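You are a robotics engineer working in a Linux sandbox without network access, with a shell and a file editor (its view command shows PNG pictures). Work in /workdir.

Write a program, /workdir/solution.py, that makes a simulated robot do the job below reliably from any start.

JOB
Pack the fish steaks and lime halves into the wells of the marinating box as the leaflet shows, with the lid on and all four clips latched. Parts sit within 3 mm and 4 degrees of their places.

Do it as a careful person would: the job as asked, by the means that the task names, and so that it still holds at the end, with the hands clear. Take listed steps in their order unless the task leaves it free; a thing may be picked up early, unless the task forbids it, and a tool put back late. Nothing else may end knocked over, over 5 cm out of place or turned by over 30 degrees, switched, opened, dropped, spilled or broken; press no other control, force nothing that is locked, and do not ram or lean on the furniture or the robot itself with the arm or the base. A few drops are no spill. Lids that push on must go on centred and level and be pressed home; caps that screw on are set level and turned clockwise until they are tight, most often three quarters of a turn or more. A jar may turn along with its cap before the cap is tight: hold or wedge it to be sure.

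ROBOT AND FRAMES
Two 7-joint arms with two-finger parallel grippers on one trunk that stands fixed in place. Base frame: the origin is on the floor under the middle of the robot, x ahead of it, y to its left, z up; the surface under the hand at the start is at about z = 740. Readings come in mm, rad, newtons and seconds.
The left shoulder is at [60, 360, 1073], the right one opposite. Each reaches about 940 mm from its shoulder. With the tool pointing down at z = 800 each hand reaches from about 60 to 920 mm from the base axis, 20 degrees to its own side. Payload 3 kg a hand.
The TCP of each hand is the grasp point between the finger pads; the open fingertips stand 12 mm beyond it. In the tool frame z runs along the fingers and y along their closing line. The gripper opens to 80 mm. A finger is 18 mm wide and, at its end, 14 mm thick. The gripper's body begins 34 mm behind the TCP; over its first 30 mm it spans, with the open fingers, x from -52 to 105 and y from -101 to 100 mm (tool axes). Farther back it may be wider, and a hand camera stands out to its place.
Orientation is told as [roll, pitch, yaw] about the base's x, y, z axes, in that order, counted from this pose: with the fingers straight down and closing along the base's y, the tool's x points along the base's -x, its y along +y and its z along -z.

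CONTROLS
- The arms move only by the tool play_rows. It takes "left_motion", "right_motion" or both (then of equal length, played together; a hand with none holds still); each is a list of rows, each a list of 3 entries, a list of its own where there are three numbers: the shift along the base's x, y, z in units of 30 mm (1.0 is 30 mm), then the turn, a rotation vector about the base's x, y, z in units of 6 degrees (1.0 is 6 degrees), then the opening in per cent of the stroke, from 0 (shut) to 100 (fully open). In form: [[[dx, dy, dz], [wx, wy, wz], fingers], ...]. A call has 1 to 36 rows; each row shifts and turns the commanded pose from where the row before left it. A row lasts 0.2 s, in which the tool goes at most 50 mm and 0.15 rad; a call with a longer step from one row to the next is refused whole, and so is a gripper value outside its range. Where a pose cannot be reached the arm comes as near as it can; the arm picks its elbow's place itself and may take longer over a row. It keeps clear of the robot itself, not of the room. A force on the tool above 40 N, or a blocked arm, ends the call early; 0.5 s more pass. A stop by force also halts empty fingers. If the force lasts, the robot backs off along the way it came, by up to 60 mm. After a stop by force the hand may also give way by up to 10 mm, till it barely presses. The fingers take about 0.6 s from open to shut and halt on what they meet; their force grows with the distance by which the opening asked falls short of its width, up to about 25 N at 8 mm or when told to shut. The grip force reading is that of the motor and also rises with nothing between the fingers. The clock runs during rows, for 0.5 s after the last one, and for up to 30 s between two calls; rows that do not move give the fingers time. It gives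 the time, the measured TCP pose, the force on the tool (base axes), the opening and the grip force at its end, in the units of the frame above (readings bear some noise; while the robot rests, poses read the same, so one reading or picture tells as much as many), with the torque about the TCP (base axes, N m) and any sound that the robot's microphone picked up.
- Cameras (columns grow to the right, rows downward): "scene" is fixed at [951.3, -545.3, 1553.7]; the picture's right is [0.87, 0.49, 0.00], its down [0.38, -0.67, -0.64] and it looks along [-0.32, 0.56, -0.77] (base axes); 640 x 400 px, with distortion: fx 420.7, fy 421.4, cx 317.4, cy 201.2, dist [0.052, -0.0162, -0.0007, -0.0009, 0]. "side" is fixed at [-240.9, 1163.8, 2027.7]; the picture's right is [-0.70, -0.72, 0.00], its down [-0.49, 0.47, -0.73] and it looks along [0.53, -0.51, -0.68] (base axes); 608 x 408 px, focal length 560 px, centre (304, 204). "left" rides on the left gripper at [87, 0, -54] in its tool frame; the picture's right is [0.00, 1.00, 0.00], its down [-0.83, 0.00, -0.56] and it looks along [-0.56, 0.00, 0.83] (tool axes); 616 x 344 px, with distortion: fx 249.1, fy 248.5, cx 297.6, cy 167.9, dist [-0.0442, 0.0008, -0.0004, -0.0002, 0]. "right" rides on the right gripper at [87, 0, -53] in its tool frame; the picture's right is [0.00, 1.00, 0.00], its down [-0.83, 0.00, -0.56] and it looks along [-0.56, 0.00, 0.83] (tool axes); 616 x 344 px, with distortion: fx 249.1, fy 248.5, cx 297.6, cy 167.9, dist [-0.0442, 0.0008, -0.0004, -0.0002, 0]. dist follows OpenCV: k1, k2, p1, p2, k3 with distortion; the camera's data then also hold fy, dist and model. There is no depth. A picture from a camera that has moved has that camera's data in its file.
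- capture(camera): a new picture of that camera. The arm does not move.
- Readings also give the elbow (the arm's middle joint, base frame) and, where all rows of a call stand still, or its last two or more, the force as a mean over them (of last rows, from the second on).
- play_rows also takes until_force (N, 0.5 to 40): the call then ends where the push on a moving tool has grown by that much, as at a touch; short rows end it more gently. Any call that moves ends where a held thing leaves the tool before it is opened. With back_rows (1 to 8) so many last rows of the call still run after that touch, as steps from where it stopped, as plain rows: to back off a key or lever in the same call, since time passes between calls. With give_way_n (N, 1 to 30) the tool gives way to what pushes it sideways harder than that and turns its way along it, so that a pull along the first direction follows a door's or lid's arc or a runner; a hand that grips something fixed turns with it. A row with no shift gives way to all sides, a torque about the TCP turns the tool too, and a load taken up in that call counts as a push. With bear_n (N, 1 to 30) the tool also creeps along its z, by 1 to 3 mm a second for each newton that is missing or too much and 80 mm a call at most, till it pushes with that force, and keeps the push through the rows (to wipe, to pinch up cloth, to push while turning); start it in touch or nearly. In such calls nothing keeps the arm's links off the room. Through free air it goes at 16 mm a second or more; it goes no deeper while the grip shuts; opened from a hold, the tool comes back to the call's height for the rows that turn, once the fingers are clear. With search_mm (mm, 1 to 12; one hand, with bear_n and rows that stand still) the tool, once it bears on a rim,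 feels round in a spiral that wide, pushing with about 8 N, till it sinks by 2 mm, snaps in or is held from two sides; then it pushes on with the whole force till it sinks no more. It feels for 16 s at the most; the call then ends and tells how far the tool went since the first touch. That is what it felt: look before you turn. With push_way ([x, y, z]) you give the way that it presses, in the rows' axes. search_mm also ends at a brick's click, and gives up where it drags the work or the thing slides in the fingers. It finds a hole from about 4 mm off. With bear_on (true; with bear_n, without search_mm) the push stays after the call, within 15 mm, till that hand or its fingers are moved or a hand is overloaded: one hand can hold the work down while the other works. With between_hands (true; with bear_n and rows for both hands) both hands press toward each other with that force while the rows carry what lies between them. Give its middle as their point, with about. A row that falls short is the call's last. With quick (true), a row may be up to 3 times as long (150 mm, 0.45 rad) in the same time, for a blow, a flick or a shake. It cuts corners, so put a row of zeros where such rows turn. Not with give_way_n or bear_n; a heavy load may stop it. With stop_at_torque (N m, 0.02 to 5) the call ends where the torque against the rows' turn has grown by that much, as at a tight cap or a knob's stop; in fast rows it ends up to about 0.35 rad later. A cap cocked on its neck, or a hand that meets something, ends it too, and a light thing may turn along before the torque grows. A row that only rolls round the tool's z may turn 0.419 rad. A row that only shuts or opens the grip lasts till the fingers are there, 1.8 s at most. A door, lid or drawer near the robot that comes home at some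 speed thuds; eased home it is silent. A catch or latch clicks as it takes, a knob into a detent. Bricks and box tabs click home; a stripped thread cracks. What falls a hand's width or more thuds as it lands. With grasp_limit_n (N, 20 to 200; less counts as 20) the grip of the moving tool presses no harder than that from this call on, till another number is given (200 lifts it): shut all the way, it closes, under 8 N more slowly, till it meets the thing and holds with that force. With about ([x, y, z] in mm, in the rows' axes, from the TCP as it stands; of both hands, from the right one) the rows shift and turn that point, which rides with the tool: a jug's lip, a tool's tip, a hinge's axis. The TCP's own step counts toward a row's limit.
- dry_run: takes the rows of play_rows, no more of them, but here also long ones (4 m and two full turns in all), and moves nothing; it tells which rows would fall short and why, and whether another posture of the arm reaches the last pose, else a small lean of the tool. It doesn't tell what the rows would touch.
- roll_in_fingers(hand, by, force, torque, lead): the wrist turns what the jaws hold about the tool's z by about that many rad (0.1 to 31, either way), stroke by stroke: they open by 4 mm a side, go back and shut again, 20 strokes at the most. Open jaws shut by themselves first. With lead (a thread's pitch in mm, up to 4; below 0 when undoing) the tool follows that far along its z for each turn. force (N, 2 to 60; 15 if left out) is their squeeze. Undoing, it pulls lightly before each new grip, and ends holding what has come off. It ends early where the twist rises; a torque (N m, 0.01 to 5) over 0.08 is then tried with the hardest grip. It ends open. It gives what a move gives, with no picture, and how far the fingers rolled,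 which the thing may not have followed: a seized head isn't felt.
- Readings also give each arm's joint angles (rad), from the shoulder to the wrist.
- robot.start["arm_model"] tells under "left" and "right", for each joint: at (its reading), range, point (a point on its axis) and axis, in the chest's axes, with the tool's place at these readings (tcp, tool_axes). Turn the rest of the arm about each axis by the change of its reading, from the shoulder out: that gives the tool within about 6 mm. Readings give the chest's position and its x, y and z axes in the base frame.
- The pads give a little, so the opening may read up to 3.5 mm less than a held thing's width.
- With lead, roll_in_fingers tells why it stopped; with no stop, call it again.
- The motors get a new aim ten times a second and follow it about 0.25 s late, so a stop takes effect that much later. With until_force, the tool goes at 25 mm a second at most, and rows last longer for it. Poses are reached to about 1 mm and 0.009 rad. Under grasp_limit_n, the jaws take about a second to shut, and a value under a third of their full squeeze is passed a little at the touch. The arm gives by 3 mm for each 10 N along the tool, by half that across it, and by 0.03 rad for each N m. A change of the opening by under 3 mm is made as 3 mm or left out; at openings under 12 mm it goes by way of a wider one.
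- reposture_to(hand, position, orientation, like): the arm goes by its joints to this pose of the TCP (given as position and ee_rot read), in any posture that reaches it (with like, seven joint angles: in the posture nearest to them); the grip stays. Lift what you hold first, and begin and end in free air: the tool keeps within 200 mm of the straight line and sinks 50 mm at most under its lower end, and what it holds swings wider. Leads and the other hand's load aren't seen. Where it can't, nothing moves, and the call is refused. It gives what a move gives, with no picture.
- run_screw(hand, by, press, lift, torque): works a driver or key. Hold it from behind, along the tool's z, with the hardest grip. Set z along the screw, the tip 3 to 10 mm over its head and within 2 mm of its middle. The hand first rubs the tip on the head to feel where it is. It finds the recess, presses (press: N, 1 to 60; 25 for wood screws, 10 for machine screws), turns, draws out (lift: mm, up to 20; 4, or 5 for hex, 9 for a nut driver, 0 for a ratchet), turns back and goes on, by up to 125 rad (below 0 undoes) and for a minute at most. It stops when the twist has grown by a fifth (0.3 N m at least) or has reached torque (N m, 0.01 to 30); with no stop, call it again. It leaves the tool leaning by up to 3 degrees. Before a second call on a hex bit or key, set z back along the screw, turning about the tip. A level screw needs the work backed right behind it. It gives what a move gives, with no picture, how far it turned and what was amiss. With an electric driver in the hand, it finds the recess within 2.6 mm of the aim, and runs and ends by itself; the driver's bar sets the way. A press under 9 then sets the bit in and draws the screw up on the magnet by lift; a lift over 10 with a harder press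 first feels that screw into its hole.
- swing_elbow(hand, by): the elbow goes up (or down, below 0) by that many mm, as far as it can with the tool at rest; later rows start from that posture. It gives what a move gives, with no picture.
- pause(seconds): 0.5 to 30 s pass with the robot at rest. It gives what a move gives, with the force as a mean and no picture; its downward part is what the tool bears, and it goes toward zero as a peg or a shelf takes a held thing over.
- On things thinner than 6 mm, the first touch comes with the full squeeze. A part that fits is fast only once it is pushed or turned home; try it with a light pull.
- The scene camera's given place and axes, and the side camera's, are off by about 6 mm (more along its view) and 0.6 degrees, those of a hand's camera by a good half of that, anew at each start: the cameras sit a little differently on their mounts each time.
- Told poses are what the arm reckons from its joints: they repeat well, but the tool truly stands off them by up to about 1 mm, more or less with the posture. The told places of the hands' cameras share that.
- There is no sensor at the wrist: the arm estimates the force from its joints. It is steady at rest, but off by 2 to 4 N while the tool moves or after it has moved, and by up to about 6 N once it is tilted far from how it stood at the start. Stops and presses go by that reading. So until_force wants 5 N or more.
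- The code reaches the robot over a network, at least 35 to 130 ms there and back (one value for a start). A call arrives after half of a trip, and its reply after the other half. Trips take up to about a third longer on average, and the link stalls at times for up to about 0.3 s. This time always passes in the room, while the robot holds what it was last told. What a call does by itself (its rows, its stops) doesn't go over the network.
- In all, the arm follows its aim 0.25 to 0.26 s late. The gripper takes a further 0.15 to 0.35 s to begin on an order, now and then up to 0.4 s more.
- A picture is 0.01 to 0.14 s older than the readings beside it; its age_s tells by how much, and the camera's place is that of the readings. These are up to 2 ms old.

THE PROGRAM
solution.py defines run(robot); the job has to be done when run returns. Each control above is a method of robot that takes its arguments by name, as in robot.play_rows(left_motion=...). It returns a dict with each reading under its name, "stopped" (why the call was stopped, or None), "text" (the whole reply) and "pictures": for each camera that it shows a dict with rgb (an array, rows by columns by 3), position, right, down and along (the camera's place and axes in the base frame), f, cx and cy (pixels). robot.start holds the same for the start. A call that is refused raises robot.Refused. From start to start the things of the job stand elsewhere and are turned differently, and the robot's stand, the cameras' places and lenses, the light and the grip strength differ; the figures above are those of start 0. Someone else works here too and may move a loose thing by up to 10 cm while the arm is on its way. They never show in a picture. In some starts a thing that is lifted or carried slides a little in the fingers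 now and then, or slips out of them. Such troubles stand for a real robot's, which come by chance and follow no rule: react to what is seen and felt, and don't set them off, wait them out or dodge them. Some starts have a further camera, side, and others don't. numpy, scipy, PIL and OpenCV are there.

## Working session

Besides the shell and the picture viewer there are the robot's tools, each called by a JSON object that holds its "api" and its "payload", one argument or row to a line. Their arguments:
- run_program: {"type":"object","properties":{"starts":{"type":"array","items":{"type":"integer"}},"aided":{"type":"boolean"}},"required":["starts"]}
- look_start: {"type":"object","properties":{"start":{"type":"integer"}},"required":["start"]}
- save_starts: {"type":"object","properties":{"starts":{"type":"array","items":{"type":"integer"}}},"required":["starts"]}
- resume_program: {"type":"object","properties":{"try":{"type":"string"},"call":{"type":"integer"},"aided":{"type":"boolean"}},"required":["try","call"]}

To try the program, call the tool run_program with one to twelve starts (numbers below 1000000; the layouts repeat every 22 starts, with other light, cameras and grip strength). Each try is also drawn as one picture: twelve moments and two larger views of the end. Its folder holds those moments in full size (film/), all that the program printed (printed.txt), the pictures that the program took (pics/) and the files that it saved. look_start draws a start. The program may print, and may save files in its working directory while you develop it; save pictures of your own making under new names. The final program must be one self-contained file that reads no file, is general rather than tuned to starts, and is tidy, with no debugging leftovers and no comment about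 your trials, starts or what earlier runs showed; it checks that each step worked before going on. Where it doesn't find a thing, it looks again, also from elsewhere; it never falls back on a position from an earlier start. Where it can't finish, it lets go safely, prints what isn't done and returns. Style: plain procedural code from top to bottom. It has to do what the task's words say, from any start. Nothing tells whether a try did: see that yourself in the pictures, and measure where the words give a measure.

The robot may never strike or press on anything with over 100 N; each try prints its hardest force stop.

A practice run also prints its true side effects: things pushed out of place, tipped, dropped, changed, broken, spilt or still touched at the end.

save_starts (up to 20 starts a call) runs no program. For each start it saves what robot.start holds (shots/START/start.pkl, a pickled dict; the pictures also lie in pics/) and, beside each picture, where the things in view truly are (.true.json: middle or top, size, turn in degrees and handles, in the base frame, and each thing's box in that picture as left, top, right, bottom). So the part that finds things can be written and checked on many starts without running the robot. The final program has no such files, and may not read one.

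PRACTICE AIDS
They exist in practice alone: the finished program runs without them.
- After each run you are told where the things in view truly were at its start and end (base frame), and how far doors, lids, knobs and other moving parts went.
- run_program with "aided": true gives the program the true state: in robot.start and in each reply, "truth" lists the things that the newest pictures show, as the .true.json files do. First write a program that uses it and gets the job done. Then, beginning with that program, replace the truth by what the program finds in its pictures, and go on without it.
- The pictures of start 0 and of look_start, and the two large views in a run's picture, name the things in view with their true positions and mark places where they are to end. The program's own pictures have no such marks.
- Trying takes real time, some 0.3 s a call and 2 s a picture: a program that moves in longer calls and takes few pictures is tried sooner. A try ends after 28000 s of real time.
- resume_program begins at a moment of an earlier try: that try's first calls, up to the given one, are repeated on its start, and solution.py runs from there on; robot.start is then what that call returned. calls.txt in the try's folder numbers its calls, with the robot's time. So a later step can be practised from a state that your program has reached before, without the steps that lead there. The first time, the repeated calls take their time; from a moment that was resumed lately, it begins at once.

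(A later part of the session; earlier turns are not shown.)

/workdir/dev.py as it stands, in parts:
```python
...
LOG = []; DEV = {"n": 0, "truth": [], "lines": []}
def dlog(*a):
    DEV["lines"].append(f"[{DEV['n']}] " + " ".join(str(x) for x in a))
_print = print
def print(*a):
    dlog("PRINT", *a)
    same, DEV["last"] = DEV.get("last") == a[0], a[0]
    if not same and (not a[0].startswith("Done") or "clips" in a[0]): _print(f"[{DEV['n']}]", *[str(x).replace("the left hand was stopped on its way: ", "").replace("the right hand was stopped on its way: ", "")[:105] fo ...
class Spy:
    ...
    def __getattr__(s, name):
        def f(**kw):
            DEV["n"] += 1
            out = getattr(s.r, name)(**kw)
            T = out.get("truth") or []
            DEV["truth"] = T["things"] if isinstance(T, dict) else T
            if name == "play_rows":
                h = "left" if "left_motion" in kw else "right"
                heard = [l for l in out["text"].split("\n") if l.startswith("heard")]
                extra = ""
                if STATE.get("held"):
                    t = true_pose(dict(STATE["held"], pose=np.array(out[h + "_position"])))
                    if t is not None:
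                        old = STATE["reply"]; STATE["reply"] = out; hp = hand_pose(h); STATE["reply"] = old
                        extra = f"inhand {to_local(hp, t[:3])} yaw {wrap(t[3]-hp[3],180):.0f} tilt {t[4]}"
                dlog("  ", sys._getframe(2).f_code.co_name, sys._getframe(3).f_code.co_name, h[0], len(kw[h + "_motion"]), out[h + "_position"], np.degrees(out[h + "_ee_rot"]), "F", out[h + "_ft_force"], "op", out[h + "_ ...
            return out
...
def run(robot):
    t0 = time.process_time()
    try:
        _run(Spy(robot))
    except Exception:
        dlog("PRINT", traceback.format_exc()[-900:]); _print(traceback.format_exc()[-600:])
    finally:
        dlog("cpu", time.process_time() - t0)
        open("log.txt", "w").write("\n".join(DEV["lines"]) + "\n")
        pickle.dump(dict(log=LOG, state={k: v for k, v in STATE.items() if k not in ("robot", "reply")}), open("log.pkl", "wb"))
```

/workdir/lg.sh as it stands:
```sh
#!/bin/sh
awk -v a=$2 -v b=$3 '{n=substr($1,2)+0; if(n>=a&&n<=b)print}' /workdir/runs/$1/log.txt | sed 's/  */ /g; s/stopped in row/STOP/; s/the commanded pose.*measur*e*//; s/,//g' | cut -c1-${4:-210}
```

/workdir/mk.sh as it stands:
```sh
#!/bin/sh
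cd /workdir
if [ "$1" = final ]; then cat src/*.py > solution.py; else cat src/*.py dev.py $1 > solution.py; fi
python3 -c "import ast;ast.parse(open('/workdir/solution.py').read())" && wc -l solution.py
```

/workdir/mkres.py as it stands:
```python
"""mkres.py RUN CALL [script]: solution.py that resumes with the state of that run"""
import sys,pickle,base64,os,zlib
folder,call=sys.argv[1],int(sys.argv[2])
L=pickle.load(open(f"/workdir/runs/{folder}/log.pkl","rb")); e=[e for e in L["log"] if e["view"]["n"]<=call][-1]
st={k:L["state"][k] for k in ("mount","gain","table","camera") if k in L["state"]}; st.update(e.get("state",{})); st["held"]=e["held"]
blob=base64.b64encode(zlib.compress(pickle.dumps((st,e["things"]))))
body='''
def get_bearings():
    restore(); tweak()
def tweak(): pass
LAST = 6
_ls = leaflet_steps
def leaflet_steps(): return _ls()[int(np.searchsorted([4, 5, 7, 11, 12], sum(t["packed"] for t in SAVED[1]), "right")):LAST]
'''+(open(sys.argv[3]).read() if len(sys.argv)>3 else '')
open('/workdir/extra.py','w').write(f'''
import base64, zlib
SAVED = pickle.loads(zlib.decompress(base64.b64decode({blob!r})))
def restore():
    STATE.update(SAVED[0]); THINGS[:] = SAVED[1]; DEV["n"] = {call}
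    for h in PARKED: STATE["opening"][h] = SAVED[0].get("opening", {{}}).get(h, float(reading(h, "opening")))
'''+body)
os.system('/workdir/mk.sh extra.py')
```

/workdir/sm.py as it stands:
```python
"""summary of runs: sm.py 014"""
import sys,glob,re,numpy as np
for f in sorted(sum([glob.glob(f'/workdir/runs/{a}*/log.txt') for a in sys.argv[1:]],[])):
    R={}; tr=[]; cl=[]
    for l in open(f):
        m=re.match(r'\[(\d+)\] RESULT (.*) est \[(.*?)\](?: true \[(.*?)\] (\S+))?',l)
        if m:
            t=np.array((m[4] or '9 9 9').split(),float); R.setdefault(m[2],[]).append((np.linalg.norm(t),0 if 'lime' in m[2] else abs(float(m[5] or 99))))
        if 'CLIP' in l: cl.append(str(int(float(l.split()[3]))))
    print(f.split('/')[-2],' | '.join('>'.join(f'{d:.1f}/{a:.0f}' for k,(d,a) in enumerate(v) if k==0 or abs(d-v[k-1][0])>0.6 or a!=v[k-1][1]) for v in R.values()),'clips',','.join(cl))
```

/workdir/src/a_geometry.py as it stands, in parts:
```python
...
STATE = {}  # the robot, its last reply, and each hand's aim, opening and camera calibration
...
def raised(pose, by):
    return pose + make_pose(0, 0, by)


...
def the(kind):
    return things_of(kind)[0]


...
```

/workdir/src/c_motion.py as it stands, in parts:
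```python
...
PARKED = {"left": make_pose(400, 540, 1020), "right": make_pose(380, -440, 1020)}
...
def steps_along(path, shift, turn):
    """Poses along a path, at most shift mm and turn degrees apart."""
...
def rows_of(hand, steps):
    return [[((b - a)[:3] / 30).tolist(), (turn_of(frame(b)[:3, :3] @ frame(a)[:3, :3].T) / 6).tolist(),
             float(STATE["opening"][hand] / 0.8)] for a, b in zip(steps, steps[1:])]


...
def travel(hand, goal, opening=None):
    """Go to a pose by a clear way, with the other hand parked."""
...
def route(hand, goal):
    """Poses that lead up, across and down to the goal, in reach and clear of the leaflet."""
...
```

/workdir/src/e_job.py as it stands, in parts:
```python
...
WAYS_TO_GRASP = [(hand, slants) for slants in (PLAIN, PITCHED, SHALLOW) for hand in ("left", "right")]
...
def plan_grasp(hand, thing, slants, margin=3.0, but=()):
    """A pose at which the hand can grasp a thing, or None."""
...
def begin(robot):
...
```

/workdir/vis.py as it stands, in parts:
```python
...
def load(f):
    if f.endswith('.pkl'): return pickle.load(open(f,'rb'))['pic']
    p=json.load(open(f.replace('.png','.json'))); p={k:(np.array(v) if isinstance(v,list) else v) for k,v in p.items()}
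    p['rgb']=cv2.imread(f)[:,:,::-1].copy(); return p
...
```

{"api": "run_program", "payload": {
  "starts": [23,24,36,37,38,39],
  "aided": true
}}

```text
start 23: the program ran to its end; ended at 1164 s after 635 calls; force stops 0; side effects: none; picture: runs/021_start23/film.png
truly, at the start (base frame, mm): steel marinating box middle [742.0, 275.0, 773.0], turned 47.0 degrees; white upper deck middle [585.0, 622.0, 755.0], turned -93.0 degrees; clear box lid middle [832.0, 701.0, 756.0], turned -113.0 degrees; turmeric rubbed fish steak middle [517.0, 17.0, 751.0], turned 1.0 degrees; turmeric rubbed fish steak middle [499.0, -89.0, 751.0], turned -127.0 degrees; turmeric rubbed fish steak middle [622.0, 45.0, 751.0], turned -90.0 degrees; turmeric rubbed fish steak middle [629.0, -85.0, 751.0], turned -96.0 degrees; turmeric rubbed fish steak middle [704.0, 30.0, 751.0], turned -79.0 degrees; turmeric rubbed fish steak middle [709.0, -82.0, 751.0], turned -92.0 degrees; turmeric rubbed fish steak middle [832.0, 40.0, 751.0], turned -10.0 degrees; turmeric rubbed fish steak middle [818.0, -96.0, 751.0], turned 111.0 degrees; lime half middle [523.0, 250.0, 754.0], turned -97.0 degrees; lime half middle [514.0, 183.0, 754.0], turned -97.0 degrees; back box clip middle [653.0, 359.0, 781.0], turned to 70.0 degrees (shut 0.0, open 70.0); left box clip middle [634.0, 162.0, 781.0], turned to 70.0 degrees (shut 0.0, open 70.0); steel fish board middle [667.0, -28.0, 741.0], turned -88.0 degrees
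truly, at the end (base frame, mm): steel marinating box middle [740.0, 275.0, 773.0], turned 47.0 degrees; white upper deck middle [740.0, 275.0, 787.0], turned -133.0 degrees; clear box lid middle [740.0, 275.0, 816.0], turned -133.0 degrees; turmeric rubbed fish steak middle [758.0, 358.0, 755.0], turned -132.0 degrees; turmeric rubbed fish steak middle [821.0, 300.0, 755.0], turned -131.0 degrees; turmeric rubbed fish steak middle [659.0, 250.0, 755.0], turned -133.0 degrees; turmeric rubbed fish steak middle [721.0, 192.0, 755.0], turned -133.0 degrees; turmeric rubbed fish steak middle [820.0, 300.0, 785.0], turned -133.0 degrees; turmeric rubbed fish steak middle [759.0, 357.0, 785.0], turned 47.0 degrees; turmeric rubbed fish steak middle [660.0, 250.0, 785.0], turned 48.0 degrees; turmeric rubbed fish steak middle [722.0, 193.0, 785.0], turned 48.0 degrees; lime half middle [699.0, 313.0, 786.0], turned 40.0 degrees; lime half middle [780.0, 239.0, 786.0], turned -110.0 degrees; back box clip middle [668.0, 342.0, 798.0], turned to 0.0 degrees (shut 0.0, open 70.0); small steel dish middle [519.0, 217.0, 744.0], turned -97.0 degrees
truly, parts that move: back box clip turns from 0 (shut) to 70 (open) degrees: 70 at the start, 0 to 70 on the way, 0 at the end; left box clip turns from 0 (shut) to 70 (open) degrees: 70 at the start, 0 to 70 on the way, 0 at the end; right box clip turns from 0 (shut) to 70 (open) degrees: 70 at the start, 0 to 70 on the way, 0 at the end; front box clip turns from 0 (shut) to 70 (open) degrees: 70 at the start, 0.1 to 70 on the way, 0.1 at the end
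[50] Trouble with the lower steaks: stopped in row 28 (left hand): the held thing left the tool; the commanded
[287] Trouble with the upper steaks: the right arm falls short of its aim
[435] Trouble with the upper steaks: the fingers met something on the way to the steak
[518] Trouble with the lid: stopped in row 6 (left hand): the held thing left the tool; the commanded pose is n
[633] Done: the clips

start 24: the program ran to its end; ended at 1034 s after 556 calls; force stops 0; side effects: none; picture: runs/021_start24/film.png
truly, at the start (base frame, mm): steel marinating box middle [494.0, 289.0, 773.0], turned 27.0 degrees; white upper deck middle [350.0, 603.0, 755.0], turned -112.0 degrees; clear box lid middle [654.0, 608.0, 756.0], turned 1.0 degrees; turmeric rubbed fish steak middle [249.0, -4.0, 751.0], turned 93.0 degrees; turmeric rubbed fish steak middle [281.0, -181.0, 751.0], turned 89.0 degrees; turmeric rubbed fish steak middle [368.0, -99.0, 751.0], turned 107.0 degrees; turmeric rubbed fish steak middle [517.0, -248.0, 749.0], turned -73.0 degrees; turmeric rubbed fish steak middle [618.0, -56.0, 749.0], turned 52.0 degrees; turmeric rubbed fish steak middle [603.0, 89.0, 749.0], turned 23.0 degrees; turmeric rubbed fish steak middle [734.0, -103.0, 749.0], turned -71.0 degrees; turmeric rubbed fish steak middle [395.0, 91.0, 749.0], turned 166.0 degrees; lime half middle [259.0, 179.0, 754.0], turned -90.0 degrees; lime half middle [259.0, 111.0, 754.0], turned -90.0 degrees; right box clip middle [634.0, 360.0, 781.0], turned to 70.0 degrees (shut 0.0, open 70.0); back box clip middle [439.0, 398.0, 781.0], turned to 70.0 degrees (shut 0.0, open 70.0); front box clip middle [549.0, 180.0, 781.0], turned to 70.0 degrees (shut 0.0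, open 70.0)
truly, at the end (base frame, mm): steel marinating box middle [494.0, 290.0, 773.0], turned 27.0 degrees; white upper deck middle [493.0, 290.0, 787.0], turned -153.0 degrees; clear box lid middle [493.0, 289.0, 816.0], turned 27.0 degrees; turmeric rubbed fish steak middle [540.0, 362.0, 755.0], turned -154.0 degrees; turmeric rubbed fish steak middle [409.0, 296.0, 755.0], turned 27.0 degrees; turmeric rubbed fish steak middle [577.0, 286.0, 755.0], turned -154.0 degrees; turmeric rubbed fish steak middle [538.0, 361.0, 785.0], turned 27.0 degrees; turmeric rubbed fish steak middle [447.0, 220.0, 755.0], turned 27.0 degrees; turmeric rubbed fish steak middle [447.0, 219.0, 785.0], turned 27.0 degrees; turmeric rubbed fish steak middle [576.0, 284.0, 785.0], turned 27.0 degrees; turmeric rubbed fish steak middle [409.0, 295.0, 785.0], turned 27.0 degrees; lime half middle [467.0, 339.0, 786.0], turned -48.0 degrees; lime half middle [518.0, 241.0, 786.0], turned -78.0 degrees; back box clip middle [449.0, 379.0, 798.0], turned to 0.0 degrees (shut 0.0, open 70.0); right box clip middle [613.0, 350.0, 798.0], turned to 0.0 degrees (shut 0.0, open 70.0); left box clip middle [374.0, 230.0, 798.0], turned to 0.0 degrees (shut 0.0, open 70.0)
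truly, parts that move: right box clip turns from 0 (shut) to 70 (open) degrees: 70 at the start, 0 to 70 on the way, 0 at the end; back box clip turns from 0 (shut) to 70 (open) degrees: 70 at the start, 0 to 70 on the way, 0 at the end; front box clip turns from 0 (shut) to 70 (open) degrees: 70 at the start, 0.1 to 70 on the way, 0.1 at the end; left box clip turns from 0 (shut) to 70 (open) degrees: 70 at the start, 0 to 70 on the way, 0 at the end
[270] Trouble with the upper steaks: stopped in row 5 (left hand): the held thing left the tool; the commanded 
[404] Trouble with the upper steaks: stopped in row 6 (left hand): the held thing left the tool; the commanded 
[554] Done: the clips

start 36: the program ran to its end; ended at 1064 s after 560 calls; force stops 1, the hardest at 40 N; side effects: none; picture: runs/021_start36/film.png
truly, at the start (base frame, mm): steel marinating box middle [639.0, 269.0, 773.0], turned 93.0 degrees; white upper deck middle [551.0, 597.0, 755.0], turned -90.0 degrees; clear box lid middle [850.0, 618.0, 756.0], turned -51.0 degrees; turmeric rubbed fish steak middle [742.0, 56.0, 750.0], turned -158.0 degrees; turmeric rubbed fish steak middle [475.0, -42.0, 751.0], turned 122.0 degrees; turmeric rubbed fish steak middle [563.0, 4.0, 751.0], turned 81.0 degrees; turmeric rubbed fish steak middle [501.0, -267.0, 749.0], turned -179.0 degrees; turmeric rubbed fish steak middle [650.0, -18.0, 751.0], turned -81.0 degrees; turmeric rubbed fish steak middle [627.0, -209.0, 750.0], turned 53.0 degrees; turmeric rubbed fish steak middle [737.0, -146.0, 751.0], turned 10.0 degrees; turmeric rubbed fish steak middle [841.0, -77.0, 749.0], turned -80.0 degrees; lime half middle [477.0, 242.0, 754.0], turned -98.0 degrees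; lime half middle [468.0, 174.0, 754.0], turned -98.0 degrees; steel fish board middle [610.0, -75.0, 741.0], turned -90.0 degrees; right box clip middle [629.0, 425.0, 781.0], turned to 70.0 degrees (shut 0.0, open 70.0); back box clip middle [517.0, 261.0, 781.0], turned to 70.0 degrees (shut 0.0, open 70.0)
truly, at the end (base frame, mm): steel marinating box middle [638.0, 269.0, 773.0], turned 93.0 degrees; white upper deck middle [638.0, 269.0, 787.0], turned -87.0 degrees; clear box lid middle [638.0, 268.0, 816.0], turned -87.0 degrees; turmeric rubbed fish steak middle [599.0, 195.0, 785.0], turned 92.0 degrees; turmeric rubbed fish steak middle [591.0, 340.0, 755.0], turned 93.0 degrees; turmeric rubbed fish steak middle [676.0, 344.0, 755.0], turned -87.0 degrees; turmeric rubbed fish steak middle [684.0, 198.0, 755.0], turned 93.0 degrees; turmeric rubbed fish steak middle [599.0, 194.0, 755.0], turned -88.0 degrees; turmeric rubbed fish steak middle [591.0, 340.0, 785.0], turned 92.0 degrees; turmeric rubbed fish steak middle [675.0, 345.0, 785.0], turned 93.0 degrees; turmeric rubbed fish steak middle [684.0, 199.0, 785.0], turned -87.0 degrees; lime half middle [582.0, 266.0, 786.0], turned -125.0 degrees; lime half middle [693.0, 272.0, 786.0], turned 84.0 degrees; right box clip middle [631.0, 402.0, 798.0], turned to 0.0 degrees (shut 0.0, open 70.0); back box clip middle [539.0, 264.0, 798.0], turned to 0.0 degrees (shut 0.0, open 70.0); small steel dish middle [472.0, 208.0, 744.0], turned -98.0 degrees
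truly, parts that move: right box clip turns from 0 (shut) to 70 (open) degrees: 70 at the start, 0 to 70 on the way, 0 at the end; back box clip turns from 0 (shut) to 70 (open) degrees: 70 at the start, 0 to 70 on the way, 0 at the end; left box clip turns from 0 (shut) to 70 (open) degrees: 70 at the start, 0 to 70 on the way, 0 at the end; front box clip turns from 0 (shut) to 70 (open) degrees: 70 at the start, 0.1 to 70 on the way, 0.1 at the end
[558] Done: the clips

start 37: the program ran to its end; ended at 982 s after 534 calls; force stops 0; side effects: none; picture: runs/021_start37/film.png
truly, at the start (base frame, mm): steel marinating box middle [619.0, 197.0, 773.0], turned 104.0 degrees; white upper deck middle [498.0, 620.0, 755.0], turned -99.0 degrees; clear box lid middle [768.0, 522.0, 756.0], turned 173.0 degrees; turmeric rubbed fish steak middle [442.0, -63.0, 751.0], turned -89.0 degrees; turmeric rubbed fish steak middle [432.0, -171.0, 751.0], turned -99.0 degrees; turmeric rubbed fish steak middle [551.0, -88.0, 751.0], turned 13.0 degrees; turmeric rubbed fish steak middle [512.0, -178.0, 751.0], turned -103.0 degrees; turmeric rubbed fish steak middle [716.0, -90.0, 751.0], turned -79.0 degrees; turmeric rubbed fish steak middle [725.0, -180.0, 751.0], turned 160.0 degrees; turmeric rubbed fish steak middle [502.0, -260.0, 750.0], turned 178.0 degrees; turmeric rubbed fish steak middle [702.0, -279.0, 750.0], turned 106.0 degrees; lime half middle [417.0, 198.0, 754.0], turned -94.0 degrees; lime half middle [412.0, 130.0, 754.0], turned -94.0 degrees; steel fish board middle [557.0, -127.0, 741.0], turned -95.0 degrees; back box clip middle [500.0, 168.0, 781.0], turned to 70.0 degrees (shut 0.0, open 70.0); right box clip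 middle [581.0, 349.0, 781.0], turned to 70.0 degrees (shut 0.0, open 70.0)
truly, at the end (base frame, mm): steel marinating box middle [618.0, 197.0, 773.0], turned 104.0 degrees; white upper deck middle [618.0, 196.0, 787.0], turned -76.0 degrees; clear box lid middle [618.0, 197.0, 816.0], turned 104.0 degrees; turmeric rubbed fish steak middle [560.0, 256.0, 755.0], turned -76.0 degrees; turmeric rubbed fish steak middle [595.0, 116.0, 755.0], turned 103.0 degrees; turmeric rubbed fish steak middle [678.0, 135.0, 755.0], turned -76.0 degrees; turmeric rubbed fish steak middle [641.0, 278.0, 785.0], turned -75.0 degrees; turmeric rubbed fish steak middle [594.0, 114.0, 785.0], turned 103.0 degrees; turmeric rubbed fish steak middle [559.0, 256.0, 785.0], turned 104.0 degrees; turmeric rubbed fish steak middle [678.0, 136.0, 785.0], turned 104.0 degrees; lime half middle [564.0, 182.0, 786.0], turned 145.0 degrees; lime half middle [671.0, 211.0, 786.0], turned 86.0 degrees; right box clip middle [586.0, 326.0, 798.0], turned to 0.0 degrees (shut 0.0, open 70.0); back box clip middle [523.0, 173.0, 798.0], turned to 0.0 degrees (shut 0.0, open 70.0)
truly, parts that move: back box clip turns from 0 (shut) to 70 (open) degrees: 70 at the start, 0 to 70 on the way, 0 at the end; right box clip turns from 0 (shut) to 70 (open) degrees: 70 at the start, 0 to 70 on the way, 0 at the end; left box clip turns from 0 (shut) to 70 (open) degrees: 70 at the start, 0 to 70 on the way, 0 at the end; front box clip turns from 0 (shut) to 70 (open) degrees: 70 at the start, 0.1 to 70 on the way, 0.1 at the end
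[532] Done: the clips

start 38: the program ran to its end; ended at 805 s after 448 calls; force stops 0; side effects: none; picture: runs/021_start38/film.png
truly, at the start (base frame, mm): steel marinating box middle [694.0, 266.0, 773.0], turned 1.0 degrees; white upper deck middle [571.0, 530.0, 755.0], turned -93.0 degrees; clear box lid middle [820.0, 642.0, 756.0], turned -104.0 degrees; turmeric rubbed fish steak middle [572.0, -80.0, 751.0], turned 76.0 degrees; turmeric rubbed fish steak middle [446.0, -127.0, 751.0], turned -118.0 degrees; turmeric rubbed fish steak middle [784.0, -77.0, 751.0], turned -37.0 degrees; turmeric rubbed fish steak middle [626.0, 105.0, 749.0], turned 26.0 degrees; turmeric rubbed fish steak middle [650.0, -18.0, 751.0], turned -81.0 degrees; turmeric rubbed fish steak middle [786.0, 34.0, 750.0], turned -144.0 degrees; turmeric rubbed fish steak middle [679.0, -262.0, 749.0], turned 63.0 degrees; turmeric rubbed fish steak middle [845.0, -197.0, 749.0], turned 45.0 degrees; lime half middle [488.0, 295.0, 754.0], turned -106.0 degrees; lime half middle [469.0, 230.0, 754.0], turned -106.0 degrees; left box clip middle [537.0, 264.0, 781.0], turned to 70.0 degrees (shut 0.0, open 70.0); small steel dish middle [479.0, 263.0, 744.0], turned -106.0 degrees; steel fish board middle [610.0, -75.0, 741.0], turned -90.0 degrees
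truly, at the end (base frame, mm): steel marinating box middle [694.0, 266.0, 773.0], turned 1.0 degrees; white upper deck middle [694.0, 267.0, 787.0], turned 1.0 degrees; clear box lid middle [820.0, 642.0, 756.0], turned -104.0 degrees; turmeric rubbed fish steak middle [767.0, 225.0, 755.0], turned -179.0 degrees; turmeric rubbed fish steak middle [767.0, 311.0, 755.0], turned 0.0 degrees; turmeric rubbed fish steak middle [620.0, 221.0, 755.0], turned -179.0 degrees; turmeric rubbed fish steak middle [767.0, 226.0, 785.0], turned 2.0 degrees; turmeric rubbed fish steak middle [619.0, 309.0, 755.0], turned -179.0 degrees; turmeric rubbed fish steak middle [621.0, 309.0, 785.0], turned 1.0 degrees; turmeric rubbed fish steak middle [767.0, 310.0, 785.0], turned -179.0 degrees; turmeric rubbed fish steak middle [621.0, 223.0, 785.0], turned -179.0 degrees; lime half middle [695.0, 212.0, 786.0], turned 150.0 degrees; lime half middle [693.0, 322.0, 786.0], turned 14.0 degrees; back box clip middle [692.0, 388.0, 781.0], turned to 70.0 degrees (shut 0.0, open 70.0); right box clip middle [850.0, 269.0, 781.0], turned to 70.0 degrees (shut 0.0, open 70.0)
truly, parts that move: left box clip turns from 0 (shut) to 70 (open) degrees: 70 at the start, 70 to 70 on the way, 70 at the end; front box clip turns from 0 (shut) to 70 (open) degrees: 70 at the start, 70 to 70 on the way, 70 at the end; back box clip turns from 0 (shut) to 70 (open) degrees: 70 at the start, 70 to 70 on the way, 70 at the end; right box clip turns from 0 (shut) to 70 (open) degrees: 70 at the start, 70 to 70 on the way, 70 at the end
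[297] Trouble with the upper steaks: stopped in row 5 (left hand): the held thing left the tool; the commanded 
[448] Trouble with the lid: the left arm falls short of its aim
[448] Trouble with the lid: the left hand finds no clear way
[448] Giving up: too many troubles with the lid. Not done: the lid, the clips
[448] Trouble with the hands: the left hand finds no clear way
[448] Not done: bringing the hands clear

start 39: the program ran to its end; ended at 788 s after 417 calls; force stops 0; side effects: none; picture: runs/021_start39/film.png
truly, at the start (base frame, mm): steel marinating box middle [669.0, 240.0, 773.0], turned 86.0 degrees; white upper deck middle [616.0, 552.0, 755.0], turned -83.0 degrees; clear box lid middle [875.0, 528.0, 756.0], turned 3.0 degrees; turmeric rubbed fish steak middle [435.0, -54.0, 751.0], turned 159.0 degrees; turmeric rubbed fish steak middle [440.0, -177.0, 751.0], turned 90.0 degrees; turmeric rubbed fish steak middle [557.0, -147.0, 751.0], turned -71.0 degrees; turmeric rubbed fish steak middle [491.0, -297.0, 749.0], turned -51.0 degrees; turmeric rubbed fish steak middle [675.0, 9.0, 750.0], turned 13.0 degrees; turmeric rubbed fish steak middle [647.0, -261.0, 750.0], turned 112.0 degrees; turmeric rubbed fish steak middle [832.0, 45.0, 749.0], turned 118.0 degrees; turmeric rubbed fish steak middle [835.0, -121.0, 749.0], turned -170.0 degrees; lime half middle [468.0, 134.0, 754.0], turned -72.0 degrees; lime half middle [489.0, 69.0, 754.0], turned -72.0 degrees; back box clip middle [548.0, 247.0, 781.0], turned to 70.0 degrees (shut 0.0, open 70.0); steel fish board middle [608.0, -118.0, 741.0], turned -89.0 degrees; right box clip middle [679.0, 396.0, 781.0], turned to 70.0 degrees (shut 0.0, open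 70.0)
truly, at the end (base frame, mm): steel marinating box middle [669.0, 240.0, 773.0], turned 86.0 degrees; white upper deck middle [669.0, 239.0, 787.0], turned -94.0 degrees; clear box lid middle [875.0, 528.0, 756.0], turned 3.0 degrees; turmeric rubbed fish steak middle [631.0, 315.0, 755.0], turned 87.0 degrees; turmeric rubbed fish steak middle [717.0, 310.0, 755.0], turned -95.0 degrees; turmeric rubbed fish steak middle [622.0, 169.0, 755.0], turned -93.0 degrees; turmeric rubbed fish steak middle [708.0, 163.0, 755.0], turned -93.0 degrees; turmeric rubbed fish steak middle [717.0, 310.0, 785.0], turned 87.0 degrees; turmeric rubbed fish steak middle [631.0, 315.0, 785.0], turned -94.0 degrees; turmeric rubbed fish steak middle [621.0, 170.0, 785.0], turned -94.0 degrees; turmeric rubbed fish steak middle [835.0, -121.0, 749.0], turned -170.0 degrees; lime half middle [613.0, 244.0, 786.0], turned -136.0 degrees; lime half middle [724.0, 237.0, 786.0], turned 104.0 degrees; steel fish board middle [608.0, -118.0, 741.0], turned -89.0 degrees; left box clip middle [659.0, 83.0, 781.0], turned to 70.0 degrees (shut 0.0, open 70.0); leaflet middle [1003.0, 115.0, 873.0], turned -94.0 degrees
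truly, parts that move: back box clip turns from 0 (shut) to 70 (open) degrees: 70 at the start, 70 to 70 on the way, 70 at the end; right box clip turns from 0 (shut) to 70 (open) degrees: 70 at the start, 70 to 70 on the way, 70 at the end; left box clip turns from 0 (shut) to 70 (open) degrees: 70 at the start, 70 to 70 on the way, 70 at the end; front box clip turns from 0 (shut) to 70 (open) degrees: 70 at the start, 70 to 70 on the way, 70 at the end
[259] Trouble with the upper steaks: stopped in row 6 (right hand): the held thing left the tool; the commanded
[409] Trouble with the upper steaks: the right arm falls short of its aim
[411] Trouble with the upper steaks: the right hand finds no clear way
[411] Giving up: too many troubles with the upper steaks. Not done: the upper steaks, the lid, the clips
[412] Trouble with the hands: the right hand finds no clear way
[417] Not done: bringing the hands clear
```

```bash
cd /workdir && python3 sm.py 021; f() { ./lg.sh $1 $2 $3 250 | grep -v "spot\|PRINT" | sed 's/F .* t / t /; s/(left hand).*inhand//' | cut -c1-130; echo; }; f 021_start38 440 448; f 021_start39 401 417;  f 021_start23 280 287; f 021_start23 430 435; grep "limit at" runs/021_start36/log.txt | sed 's/  */ /g' | cut -c1-200
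```

```text
021_start23 0.4/0 | 1.7/1 | 0.7/1 | 1.2/1 | 1.4/0 | 1.6/0 | 2.0/0 | 0.4/1 | 2.5/1>0.6/0 | 0.6/0 | 1.8/0 | 1.0/1 clips 70,3,70,0,70,0,70,1
021_start24 2.6/1 | 2.2/1>1.6/1 | 2.1/0 | 1.8/1>1.6/0 | 1.0/0 | 1.6/0 | 1.1/0 | 1.9/0 | 0.6/0 | 1.7/1 | 1.1/0 | 0.0/0 clips 70,1,70,0,70,1,70,0
021_start36 0.6/0 | 1.9/0 | 0.4/0 | 1.1/1 | 0.0/0 | 3.0/0>1.3/0 | 1.9/0>0.8/0 | 0.6/0 | 1.8/1 | 0.8/0 | 0.4/1 | 1.0/1 clips 70,0,70,0,70,15,0,70,3
021_start37 1.6/0 | 1.7/0 | 0.2/1 | 1.6/0 | 1.0/0 | 1.8/0 | 0.7/0 | 0.6/0 | 1.1/0 | 0.3/1>1.2/1 | 0.8/0 | 1.0/0 clips 70,0,70,1,70,0,70,2
021_start38 1.1/1 | 2.4/0>1.1/0 | 1.8/0 | 1.9/0 | 1.0/0 | 1.0/0 | 1.0/0 | 0.6/0 | 2.0/1 | 1.2/0 | 3.0/0>1.2/0 clips 
021_start39 2.1/2>0.8/1 | 0.1/1 | 1.3/1 | 1.6/1 | 1.0/0 | 2.0/0>1.1/0 | 0.6/0 | 1.2/0 | 0.1/1 | 0.9/0>0.1/0 clips 
[440] move travel l 17 [819.5 589.3 913.8] [ 0. 25.2 -89. ]  t 797.7 
[441] fit confirm lid [820.3 642.1 740. 76.1 0. 0. ] 0.91 0.90 ERR [0.3 0.1 0. ] 0.1 tilt 0.0
[442] move travel l 12 [819.7 625.2 865.3] [ -1.6 14.2 -109.9]  t 800.8 
[443] fit line_up lid [820.2 642.4 740. 76.2 0. 0. ] 0.65 0.65 ERR [0.2 0.4 0. ] 0.2 tilt 0.0
[443] fit line_up lid [820.2 642.5 741.2 76.1 0. 0. ] 0.85 1.55 ERR [0.2 0.5 1.2] 0.1 tilt 0.0
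[444] move travel l 9 [819.4 626.2 864.1] [ -1.5 14.3 -110.6]  t 802.2 
[445] move trim l 9 [818.9 625.7 859.3] [ -1.4 13.6 -111.1]  t 803.0 
[446] move trim l 8 [818.9 626.1 854.6] [ -1.4 13.6 -111.6]  t 803.7 
[447] move trim l 8 [818.5 626.8 849.3] [ -1. 13.2 -112.4]  t 804.5 
[448] move trim l 7 [818.3 627.4 846.1] [ -1. 13.3 -112.9]  t 805.2 
[448] cpu 52.169183149999995

[401] move travel r 19 [834.2 -185.7 849.8] [ 0.1 25.1 -89.8]  t 768.0 
[402] fit confirm steak [ 835.7 -121.3 741. 10.5 0. 0. ] 1.00 1.00 ERR [ 0.7 -0.3 1. ] 0.5 tilt 0.0
[403] move travel r 20 [834.4 -125.7 814.6] [ 0.7 -10.1 8.3]  t 772.8 
[404] fit line_up steak [ 834.8 -121.2 741. 10.2 0. 0. ] 1.00 1.00 ERR [-0.2 -0.2 1. ] 0.2 tilt 0.0
[404] fit line_up steak [ 835.5 -121.1 740.3 10.2 0. 0. ] 1.00 2.00 ERR [ 0.5 -0.1 0.3] 0.2 tilt 0.0
[405] move travel r 3 [832.4 -124.9 801.6] [ 0.7 -10.1 8.8]  t 773.8 
[406] move trim r 3 [832.2 -124.2 798.6] [ 0.5 -10.5 9.3]  t 774.6 
[407] move trim r 3 [832.5 -123.9 797.5] [ 0.5 -10.5 9.4]  t 775.4 
[408] move trim r 3 [832.5 -124.0 797.6] [ 0.5 -10.5 9.3]  t 776.2 
[409] move trim r 3 [831.6 -123.8 796.1] [ 0.5 -10.5 9.3]  t 777.0 
[410] fingers release r 5 [831.6 -123.8 796.1] [ 0.5 -10.5 9.3]  t 779.0 
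[411] move rise r 4 [831.4 -123.9 843.7] [ 0.5 -10.5 9.3]  t 780.3 
[412] move travel l 3 [400.7 539.2 1019.7] [ 0. 0. -0.1]  t 781.8 
[413] move travel l 3 [400.7 539.2 1019.6] [ 0. 0. -0.1]  t 783.0 
[414] move travel l 3 [400.7 539.2 1019.7] [ 0. 0. -0.1]  t 784.2 
[415] move travel l 3 [400.7 539.2 1019.7] [ 0. 0. -0.1]  t 785.4 
[416] move travel l 3 [400.7 539.2 1019.7] [ 0. 0. -0.1]  t 786.6 
[417] move travel l 3 [400.7 539.2 1019.6] [ 0. 0. -0.1]  t 787.8 
[417] cpu 47.690994443

[280] fit confirm steak [703.6 30.3 741. 101.3 0. 0. ] 1.00 1.00 ERR [-0.4 0.3 -1. ] 0.3 tilt 0.0
[281] move travel r 28 [730.6 -15.9 848.8] [ 6.2 21.8 -43.4]  t 502.2 
[282] fit line_up steak [704.1 30.2 741. 101.6 0. 0. ] 1.00 1.00 ERR [ 0.1 0.2 -1. ] 0.6 tilt 0.0
[282] fit line_up steak [703.9 30.2 741.8 101.5 0. 0. ] 1.00 2.00 ERR [-0.1 0.2 -0.2] 0.5 tilt 0.0
[283] move travel r 26 [728.7 -14.4 848.3] [ 8.8 19.7 -35. ]  t 503.8 
[284] move trim r 19 [727.9 -13.7 844.7] [ 10.8 17. -27.5]  t 504.7 
[285] move trim r 18 [726.8 -12.6 840.6] [ 12.4 13.9 -18.3]  t 505.8 
[286] move trim r 17 [725.8 -13.1 838.3] [ 12.8 12.5 -14.2]  t 506.6 
[287] move trim r 16 [725.5 -12.3 835.9] [ 13.3 11.6 -10.7]  t 507.4 

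[430] fit line_up steak [817.5 -95.3 741. 110.5 0. 0. ] 1.00 1.00 ERR [-0.5 0.7 -1. ] -0.5 tilt 0.0
[430] fit line_up steak [817.5 -95.5 741.3 110.6 0. 0. ] 1.00 2.00 ERR [-0.5 0.5 -0.7] -0.4 tilt 0.0
[431] move travel r 3 [817.5 -102.8 792.3] [ -0.1 30.2 -84.7]  t 772.9 
[432] move trim r 2 [816.9 -102.2 783.2] [ 0.3 30. -84.4]  t 774.0 
[433] move trim r 2 [817.0 -102.3 783.1] [ 0.3 29.9 -84.4]  t 775.0 
[434] move trim r 2 [816.7 -101.2 783.1] [ 0.3 29.9 -84.4]  t 776.1 
[435] pick fetch r 7 [816.4 -100.5 780.0] [ 0.3 29.9 -84.4]  t 777.1 

[523] push_clip latch l 16 [508.2, 262.1, 807.4] [0. 0. 3.1] F [-1.5, 0.2, -0.6] op 0.0 0.1 t 988.4 stopped in row 12 (left hand): the force on the tool passed its limit at 40 N (the reading 
```

```bash
cd /workdir && cat > x3.py <<'EOF'
def _run(robot):
    begin(robot); restore()
    h = "left"
    _print(np.array(robot.start["arm_model"][h]["range"]).round(2).tolist())
    thing = the("lid")
    way = next(w for w in [(hh, thing, s) for hh, s in WAYS_TO_GRASP] if plan_grasp(*w) is not None)
    g = plan_grasp(*way); _print(g, STATE["aim"][h])
    path = route(h, raised(g, 26))
    rows = rows_of(h, steps_along([STATE["aim"][h], *path], 45, 8))
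    _print(robot.dry_run(**{h + "_motion": rows})["text"][:900])
    travel(h, raised(g, 26)); _print(STATE["reply"]["text"][:1100])
EOF
python3 mkres.py 021_start38 441 x3.py
```

```text
1504 solution.py
```

{"api": "resume_program", "payload": {
  "try": "runs/021_start38",
  "call": 441
}}

```text
start 38: the program ran to its end; ended at 800 s after 2 calls; force stops 0; side effects: none; picture: runs/022_start38/film.png
truly, at the start (base frame, mm): steel marinating box middle [694.0, 266.0, 773.0], turned 1.0 degrees; white upper deck middle [571.0, 530.0, 755.0], turned -93.0 degrees; clear box lid middle [820.0, 642.0, 756.0], turned -104.0 degrees; turmeric rubbed fish steak middle [572.0, -80.0, 751.0], turned 76.0 degrees; turmeric rubbed fish steak middle [446.0, -127.0, 751.0], turned -118.0 degrees; turmeric rubbed fish steak middle [784.0, -77.0, 751.0], turned -37.0 degrees; turmeric rubbed fish steak middle [626.0, 105.0, 749.0], turned 26.0 degrees; turmeric rubbed fish steak middle [650.0, -18.0, 751.0], turned -81.0 degrees; turmeric rubbed fish steak middle [786.0, 34.0, 750.0], turned -144.0 degrees; turmeric rubbed fish steak middle [679.0, -262.0, 749.0], turned 63.0 degrees; turmeric rubbed fish steak middle [845.0, -197.0, 749.0], turned 45.0 degrees; lime half middle [488.0, 295.0, 754.0], turned -106.0 degrees; lime half middle [469.0, 230.0, 754.0], turned -106.0 degrees; left box clip middle [537.0, 264.0, 781.0], turned to 70.0 degrees (shut 0.0, open 70.0); small steel dish middle [479.0, 263.0, 744.0], turned -106.0 degrees; steel fish board middle [610.0, -75.0, 741.0], turned -90.0 degrees
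truly, at the end (base frame, mm): steel marinating box middle [694.0, 266.0, 773.0], turned 1.0 degrees; white upper deck middle [694.0, 267.0, 787.0], turned 1.0 degrees; clear box lid middle [820.0, 642.0, 756.0], turned -104.0 degrees; turmeric rubbed fish steak middle [767.0, 225.0, 755.0], turned -179.0 degrees; turmeric rubbed fish steak middle [767.0, 311.0, 755.0], turned 0.0 degrees; turmeric rubbed fish steak middle [620.0, 221.0, 755.0], turned -179.0 degrees; turmeric rubbed fish steak middle [767.0, 226.0, 785.0], turned 2.0 degrees; turmeric rubbed fish steak middle [619.0, 309.0, 755.0], turned -179.0 degrees; turmeric rubbed fish steak middle [621.0, 309.0, 785.0], turned 1.0 degrees; turmeric rubbed fish steak middle [767.0, 310.0, 785.0], turned -179.0 degrees; turmeric rubbed fish steak middle [621.0, 223.0, 785.0], turned -179.0 degrees; lime half middle [695.0, 212.0, 786.0], turned 150.0 degrees; lime half middle [693.0, 322.0, 786.0], turned 14.0 degrees; back box clip middle [692.0, 388.0, 781.0], turned to 70.0 degrees (shut 0.0, open 70.0); right box clip middle [850.0, 269.0, 781.0], turned to 70.0 degrees (shut 0.0, open 70.0)
truly, parts that move: left box clip turns from 0 (shut) to 70 (open) degrees: 70 at the start, 70 to 70 on the way, 70 at the end; front box clip turns from 0 (shut) to 70 (open) degrees: 70 at the start, 70 to 70 on the way, 70 at the end; back box clip turns from 0 (shut) to 70 (open) degrees: 70 at the start, 70 to 70 on the way, 70 at the end; right box clip turns from 0 (shut) to 70 (open) degrees: 70 at the start, 70 to 70 on the way, 70 at the end
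[[-2.86, 2.86], [-1.73, 1.73], [-2.86, 2.86], [0.1, 3.04], [-2.86, 2.86], [-0.58, 3.12], [-3.65, 2.08]]
[ 819.   645.   766.  -119.     8.7   -4.8] [819.5 589.1 913.8 -89.   25.2   0.4]
left hand would fall short: row 6, 7, 10 (row 6: joint 1 at its end (1 is at the shoulder); short by 13.0 mm and 0.087 rad; another posture of the arm reaches the last pose)
t: 799.8
left_position: [819.6, 625.7, 867.7]
left_ee_rot: [-0.032, 0.255, -1.902]
left_ft_force: [0.8, -0.1, 0.3]
left_moment: [0.03, -0.16, -0.03]
left_opening: 79.8
left_finger_force: 0.1
left_joint angles: [-2.857, -1.604, 1.576, 0.951, 1.426, 1.351, -2.545]
left_elbow: [386.0, 350.9, 1062.0]
left hand out of reach, approached as far as the arm can: row 6 (row 6: joint 1 at its end (1 is at the shoulder); short by 13.0 mm and 0.087 rad)
right_position: [379.5, -440.6, 1020.2]
right_ee_rot: [0.003, -0.003, -0.002]
right_ft_force: [-2.6, -1.8, -1.1]
right_moment: [0.12, -0.33, 0.05]
right_opening: 58.6
right_finger_force: 0.0
right_joint angles: [2.227, 0.789, -2.477, 2.782, 0.522, 1.089, -0.668]
right_elbow: [-9.0, -187.0, 1342.0]
left joints allow a turn about the tool's z of: [1.047, -4.538]
chest position: [-0.0, -0.1, 1073.2]
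chest axes: [[1.0, -0.0001, 0.0001], [0.0001, 1.0, 0.0001], [-0.0001, -0.0001, 1.0]]
```

```bash
cd /workdir && python3 - <<'EOF'
s=open('dev.py').read()
s=s.replace('''            if name == "play_rows":
''','''            if "left_joint angles" in out: DEV.setdefault("q", []).append([DEV["n"], *[x for h in PARKED for k in ("position", "joint angles", "elbow") for x in out[f"{h}_{k}"]]])
            if name == "reposture_to": dlog("REPOSTURE", kw["hand"], np.array(out[kw["hand"] + "_joint angles"]), out["t"], out["stopped"])
            if name == "play_rows":
''')
s=s.replace('pickle.dump(dict(log=LOG,','pickle.dump(dict(q=DEV.get("q"), log=LOG,')
s=s.replace('''if l.startswith("heard")]''','''if l.startswith("heard")] + ["SHORT" + l[56:130] for l in out["text"].split("\\n") if "out of reach" in l]''')
open('dev.py','w').write(s)
EOF
./mk.sh
```

```text
1482 solution.py
```

{"api": "run_program", "payload": {
  "starts": [38],
  "aided": true
}}

```text
start 38: the program ran to its end; ended at 377 s after 205 calls; force stops 0; side effects: none; picture: runs/023_start38/film.png
truly, at the start (base frame, mm): steel marinating box middle [694.0, 266.0, 773.0], turned 1.0 degrees; white upper deck middle [571.0, 530.0, 755.0], turned -93.0 degrees; clear box lid middle [820.0, 642.0, 756.0], turned -104.0 degrees; turmeric rubbed fish steak middle [572.0, -80.0, 751.0], turned 76.0 degrees; turmeric rubbed fish steak middle [446.0, -127.0, 751.0], turned -118.0 degrees; turmeric rubbed fish steak middle [784.0, -77.0, 751.0], turned -37.0 degrees; turmeric rubbed fish steak middle [626.0, 105.0, 749.0], turned 26.0 degrees; turmeric rubbed fish steak middle [650.0, -18.0, 751.0], turned -81.0 degrees; turmeric rubbed fish steak middle [786.0, 34.0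, 750.0], turned -144.0 degrees; turmeric rubbed fish steak middle [679.0, -262.0, 749.0], turned 63.0 degrees; turmeric rubbed fish steak middle [845.0, -197.0, 749.0], turned 45.0 degrees; lime half middle [488.0, 295.0, 754.0], turned -106.0 degrees; lime half middle [469.0, 230.0, 754.0], turned -106.0 degrees; left box clip middle [537.0, 264.0, 781.0], turned to 70.0 degrees (shut 0.0, open 70.0); small steel dish middle [479.0, 263.0, 744.0], turned -106.0 degrees; steel fish board middle [610.0, -75.0, 741.0], turned -90.0 degrees
truly, at the end (base frame, mm): steel marinating box middle [694.0, 266.0, 773.0], turned 1.0 degrees; white upper deck middle [571.0, 530.0, 755.0], turned -93.0 degrees; clear box lid middle [820.0, 642.0, 756.0], turned -104.0 degrees; turmeric rubbed fish steak middle [768.0, 225.0, 755.0], turned -178.0 degrees; turmeric rubbed fish steak middle [767.0, 310.0, 755.0], turned 1.0 degrees; turmeric rubbed fish steak middle [620.0, 222.0, 755.0], turned -179.0 degrees; turmeric rubbed fish steak middle [626.0, 105.0, 749.0], turned 26.0 degrees; turmeric rubbed fish steak middle [619.0, 308.0, 755.0], turned -179.0 degrees; turmeric rubbed fish steak middle [786.0, 34.0, 750.0], turned -144.0 degrees; turmeric rubbed fish steak middle [679.0, -262.0, 749.0], turned 63.0 degrees; turmeric rubbed fish steak middle [845.0, -197.0, 749.0], turned 45.0 degrees; lime half middle [488.0, 295.0, 754.0], turned -106.0 degrees; lime half middle [469.0, 230.0, 754.0], turned -106.0 degrees; back box clip middle [692.0, 388.0, 781.0], turned to 70.0 degrees (shut 0.0, open 70.0); left box clip middle [537.0, 264.0, 781.0], turned to 70.0 degrees (shut 0.0, open 70.0); small steel dish middle [479.0, 263.0, 744.0], turned -106.0 degrees
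truly, parts that move: left box clip turns from 0 (shut) to 70 (open) degrees: 70 at the start, 70 to 70 on the way, 70 at the end; front box clip turns from 0 (shut) to 70 (open) degrees: 70 at the start, 70 to 70 on the way, 70 at the end; back box clip turns from 0 (shut) to 70 (open) degrees: 70 at the start, 70 to 70 on the way, 70 at the end; right box clip turns from 0 (shut) to 70 (open) degrees: 70 at the start, 70 to 70 on the way, 70 at the end
[100] Trouble with the lower steaks: stopped in row 5 (left hand): the held thing left the tool; the commanded 
[203] Trouble with the deck: the left arm falls short of its aim
[205] Trouble with the deck: the left hand finds no clear way
[205] Giving up: too many troubles with the deck. Not done: the deck, the lime halves, the upper steaks, the li
[205] Trouble with the hands: the left hand finds no clear way
[205] Not done: bringing the hands clear
```

```bash
cd /workdir && cat > pq.py <<'EOF'
import pickle,sys,numpy as np,cv2
ims=[]
for d in sys.argv[1:]:
  Q=np.array(pickle.load(open(f'/workdir/runs/{d}/log.pkl','rb'))['q'])
  for o in (1,14):
    im=np.full((200,1300,3),255,np.uint8); cv2.line(im,(0,100),(1300,100),(200,200,200))
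    for k in range(0,650,100): cv2.line(im,(2*k,0),(2*k,200),(200,200,200))
    for j,c in ((0,(0,0,255)),(1,(0,160,0)),(2,(255,0,0)),(4,(0,0,0))):
        cv2.polylines(im,[np.stack([Q[:,0]*2,100-Q[:,o+3+j]*33],1).astype(np.int32)],False,c)
    im[-1]=0; ims.append(im)
cv2.imwrite('/workdir/tmp/a.png',np.vstack(ims))
EOF
python3 pq.py 023_start38
```

```text
(no output)
```

View /workdir/tmp/a.png

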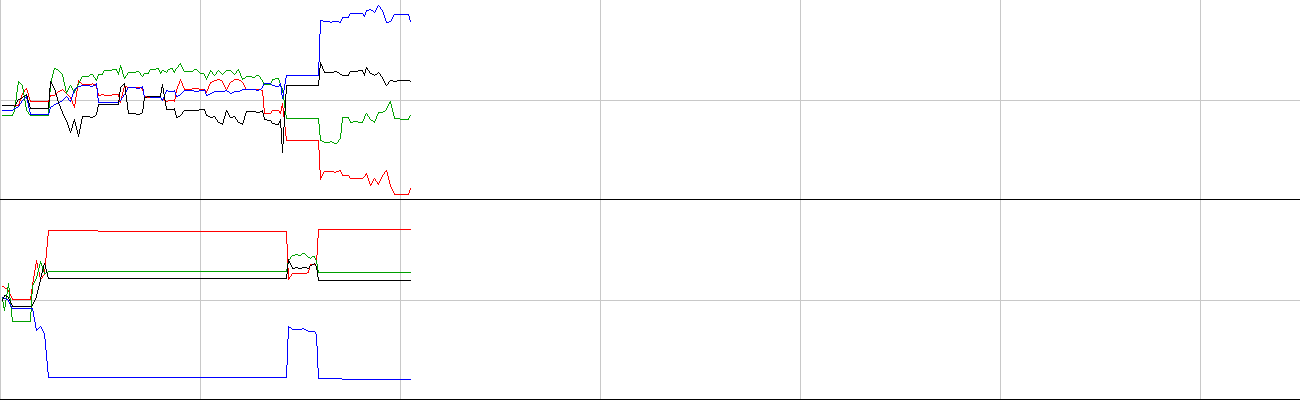

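```bash
cd /workdir && python3 - <<'EOF'
import glob,json,numpy as np,cv2
P=[]
for d in sorted(glob.glob('shots/*')):
    for f in glob.glob(d+'/**/*.true.json',recursive=True):
        T=json.load(open(f)); T=T['things'] if isinstance(T,dict) else T
        L=[t for t in T if 'leaflet' in t['name']]
        if L: P.append(L[0]['centre']); break
P=np.array(P); print(len(P),P.min(0),P.max(0))
F=[sorted(glob.glob(f'shots/{k}/**/*scene.png',recursive=True)) for k in (2,5,9,14)]+[sorted(glob.glob('shots/*/**/*side.png',recursive=True))[k:k+1] for k in (0,3)]
ims=[cv2.resize(cv2.imread(f[0]),(448,280)) for f in F]
cv2.imwrite('tmp/a.png',np.vstack([np.hstack(ims[:3]),np.hstack(ims[3:])]))
EOF
```

```text
1 [812. 241. 873.] [812. 241. 873.]
```

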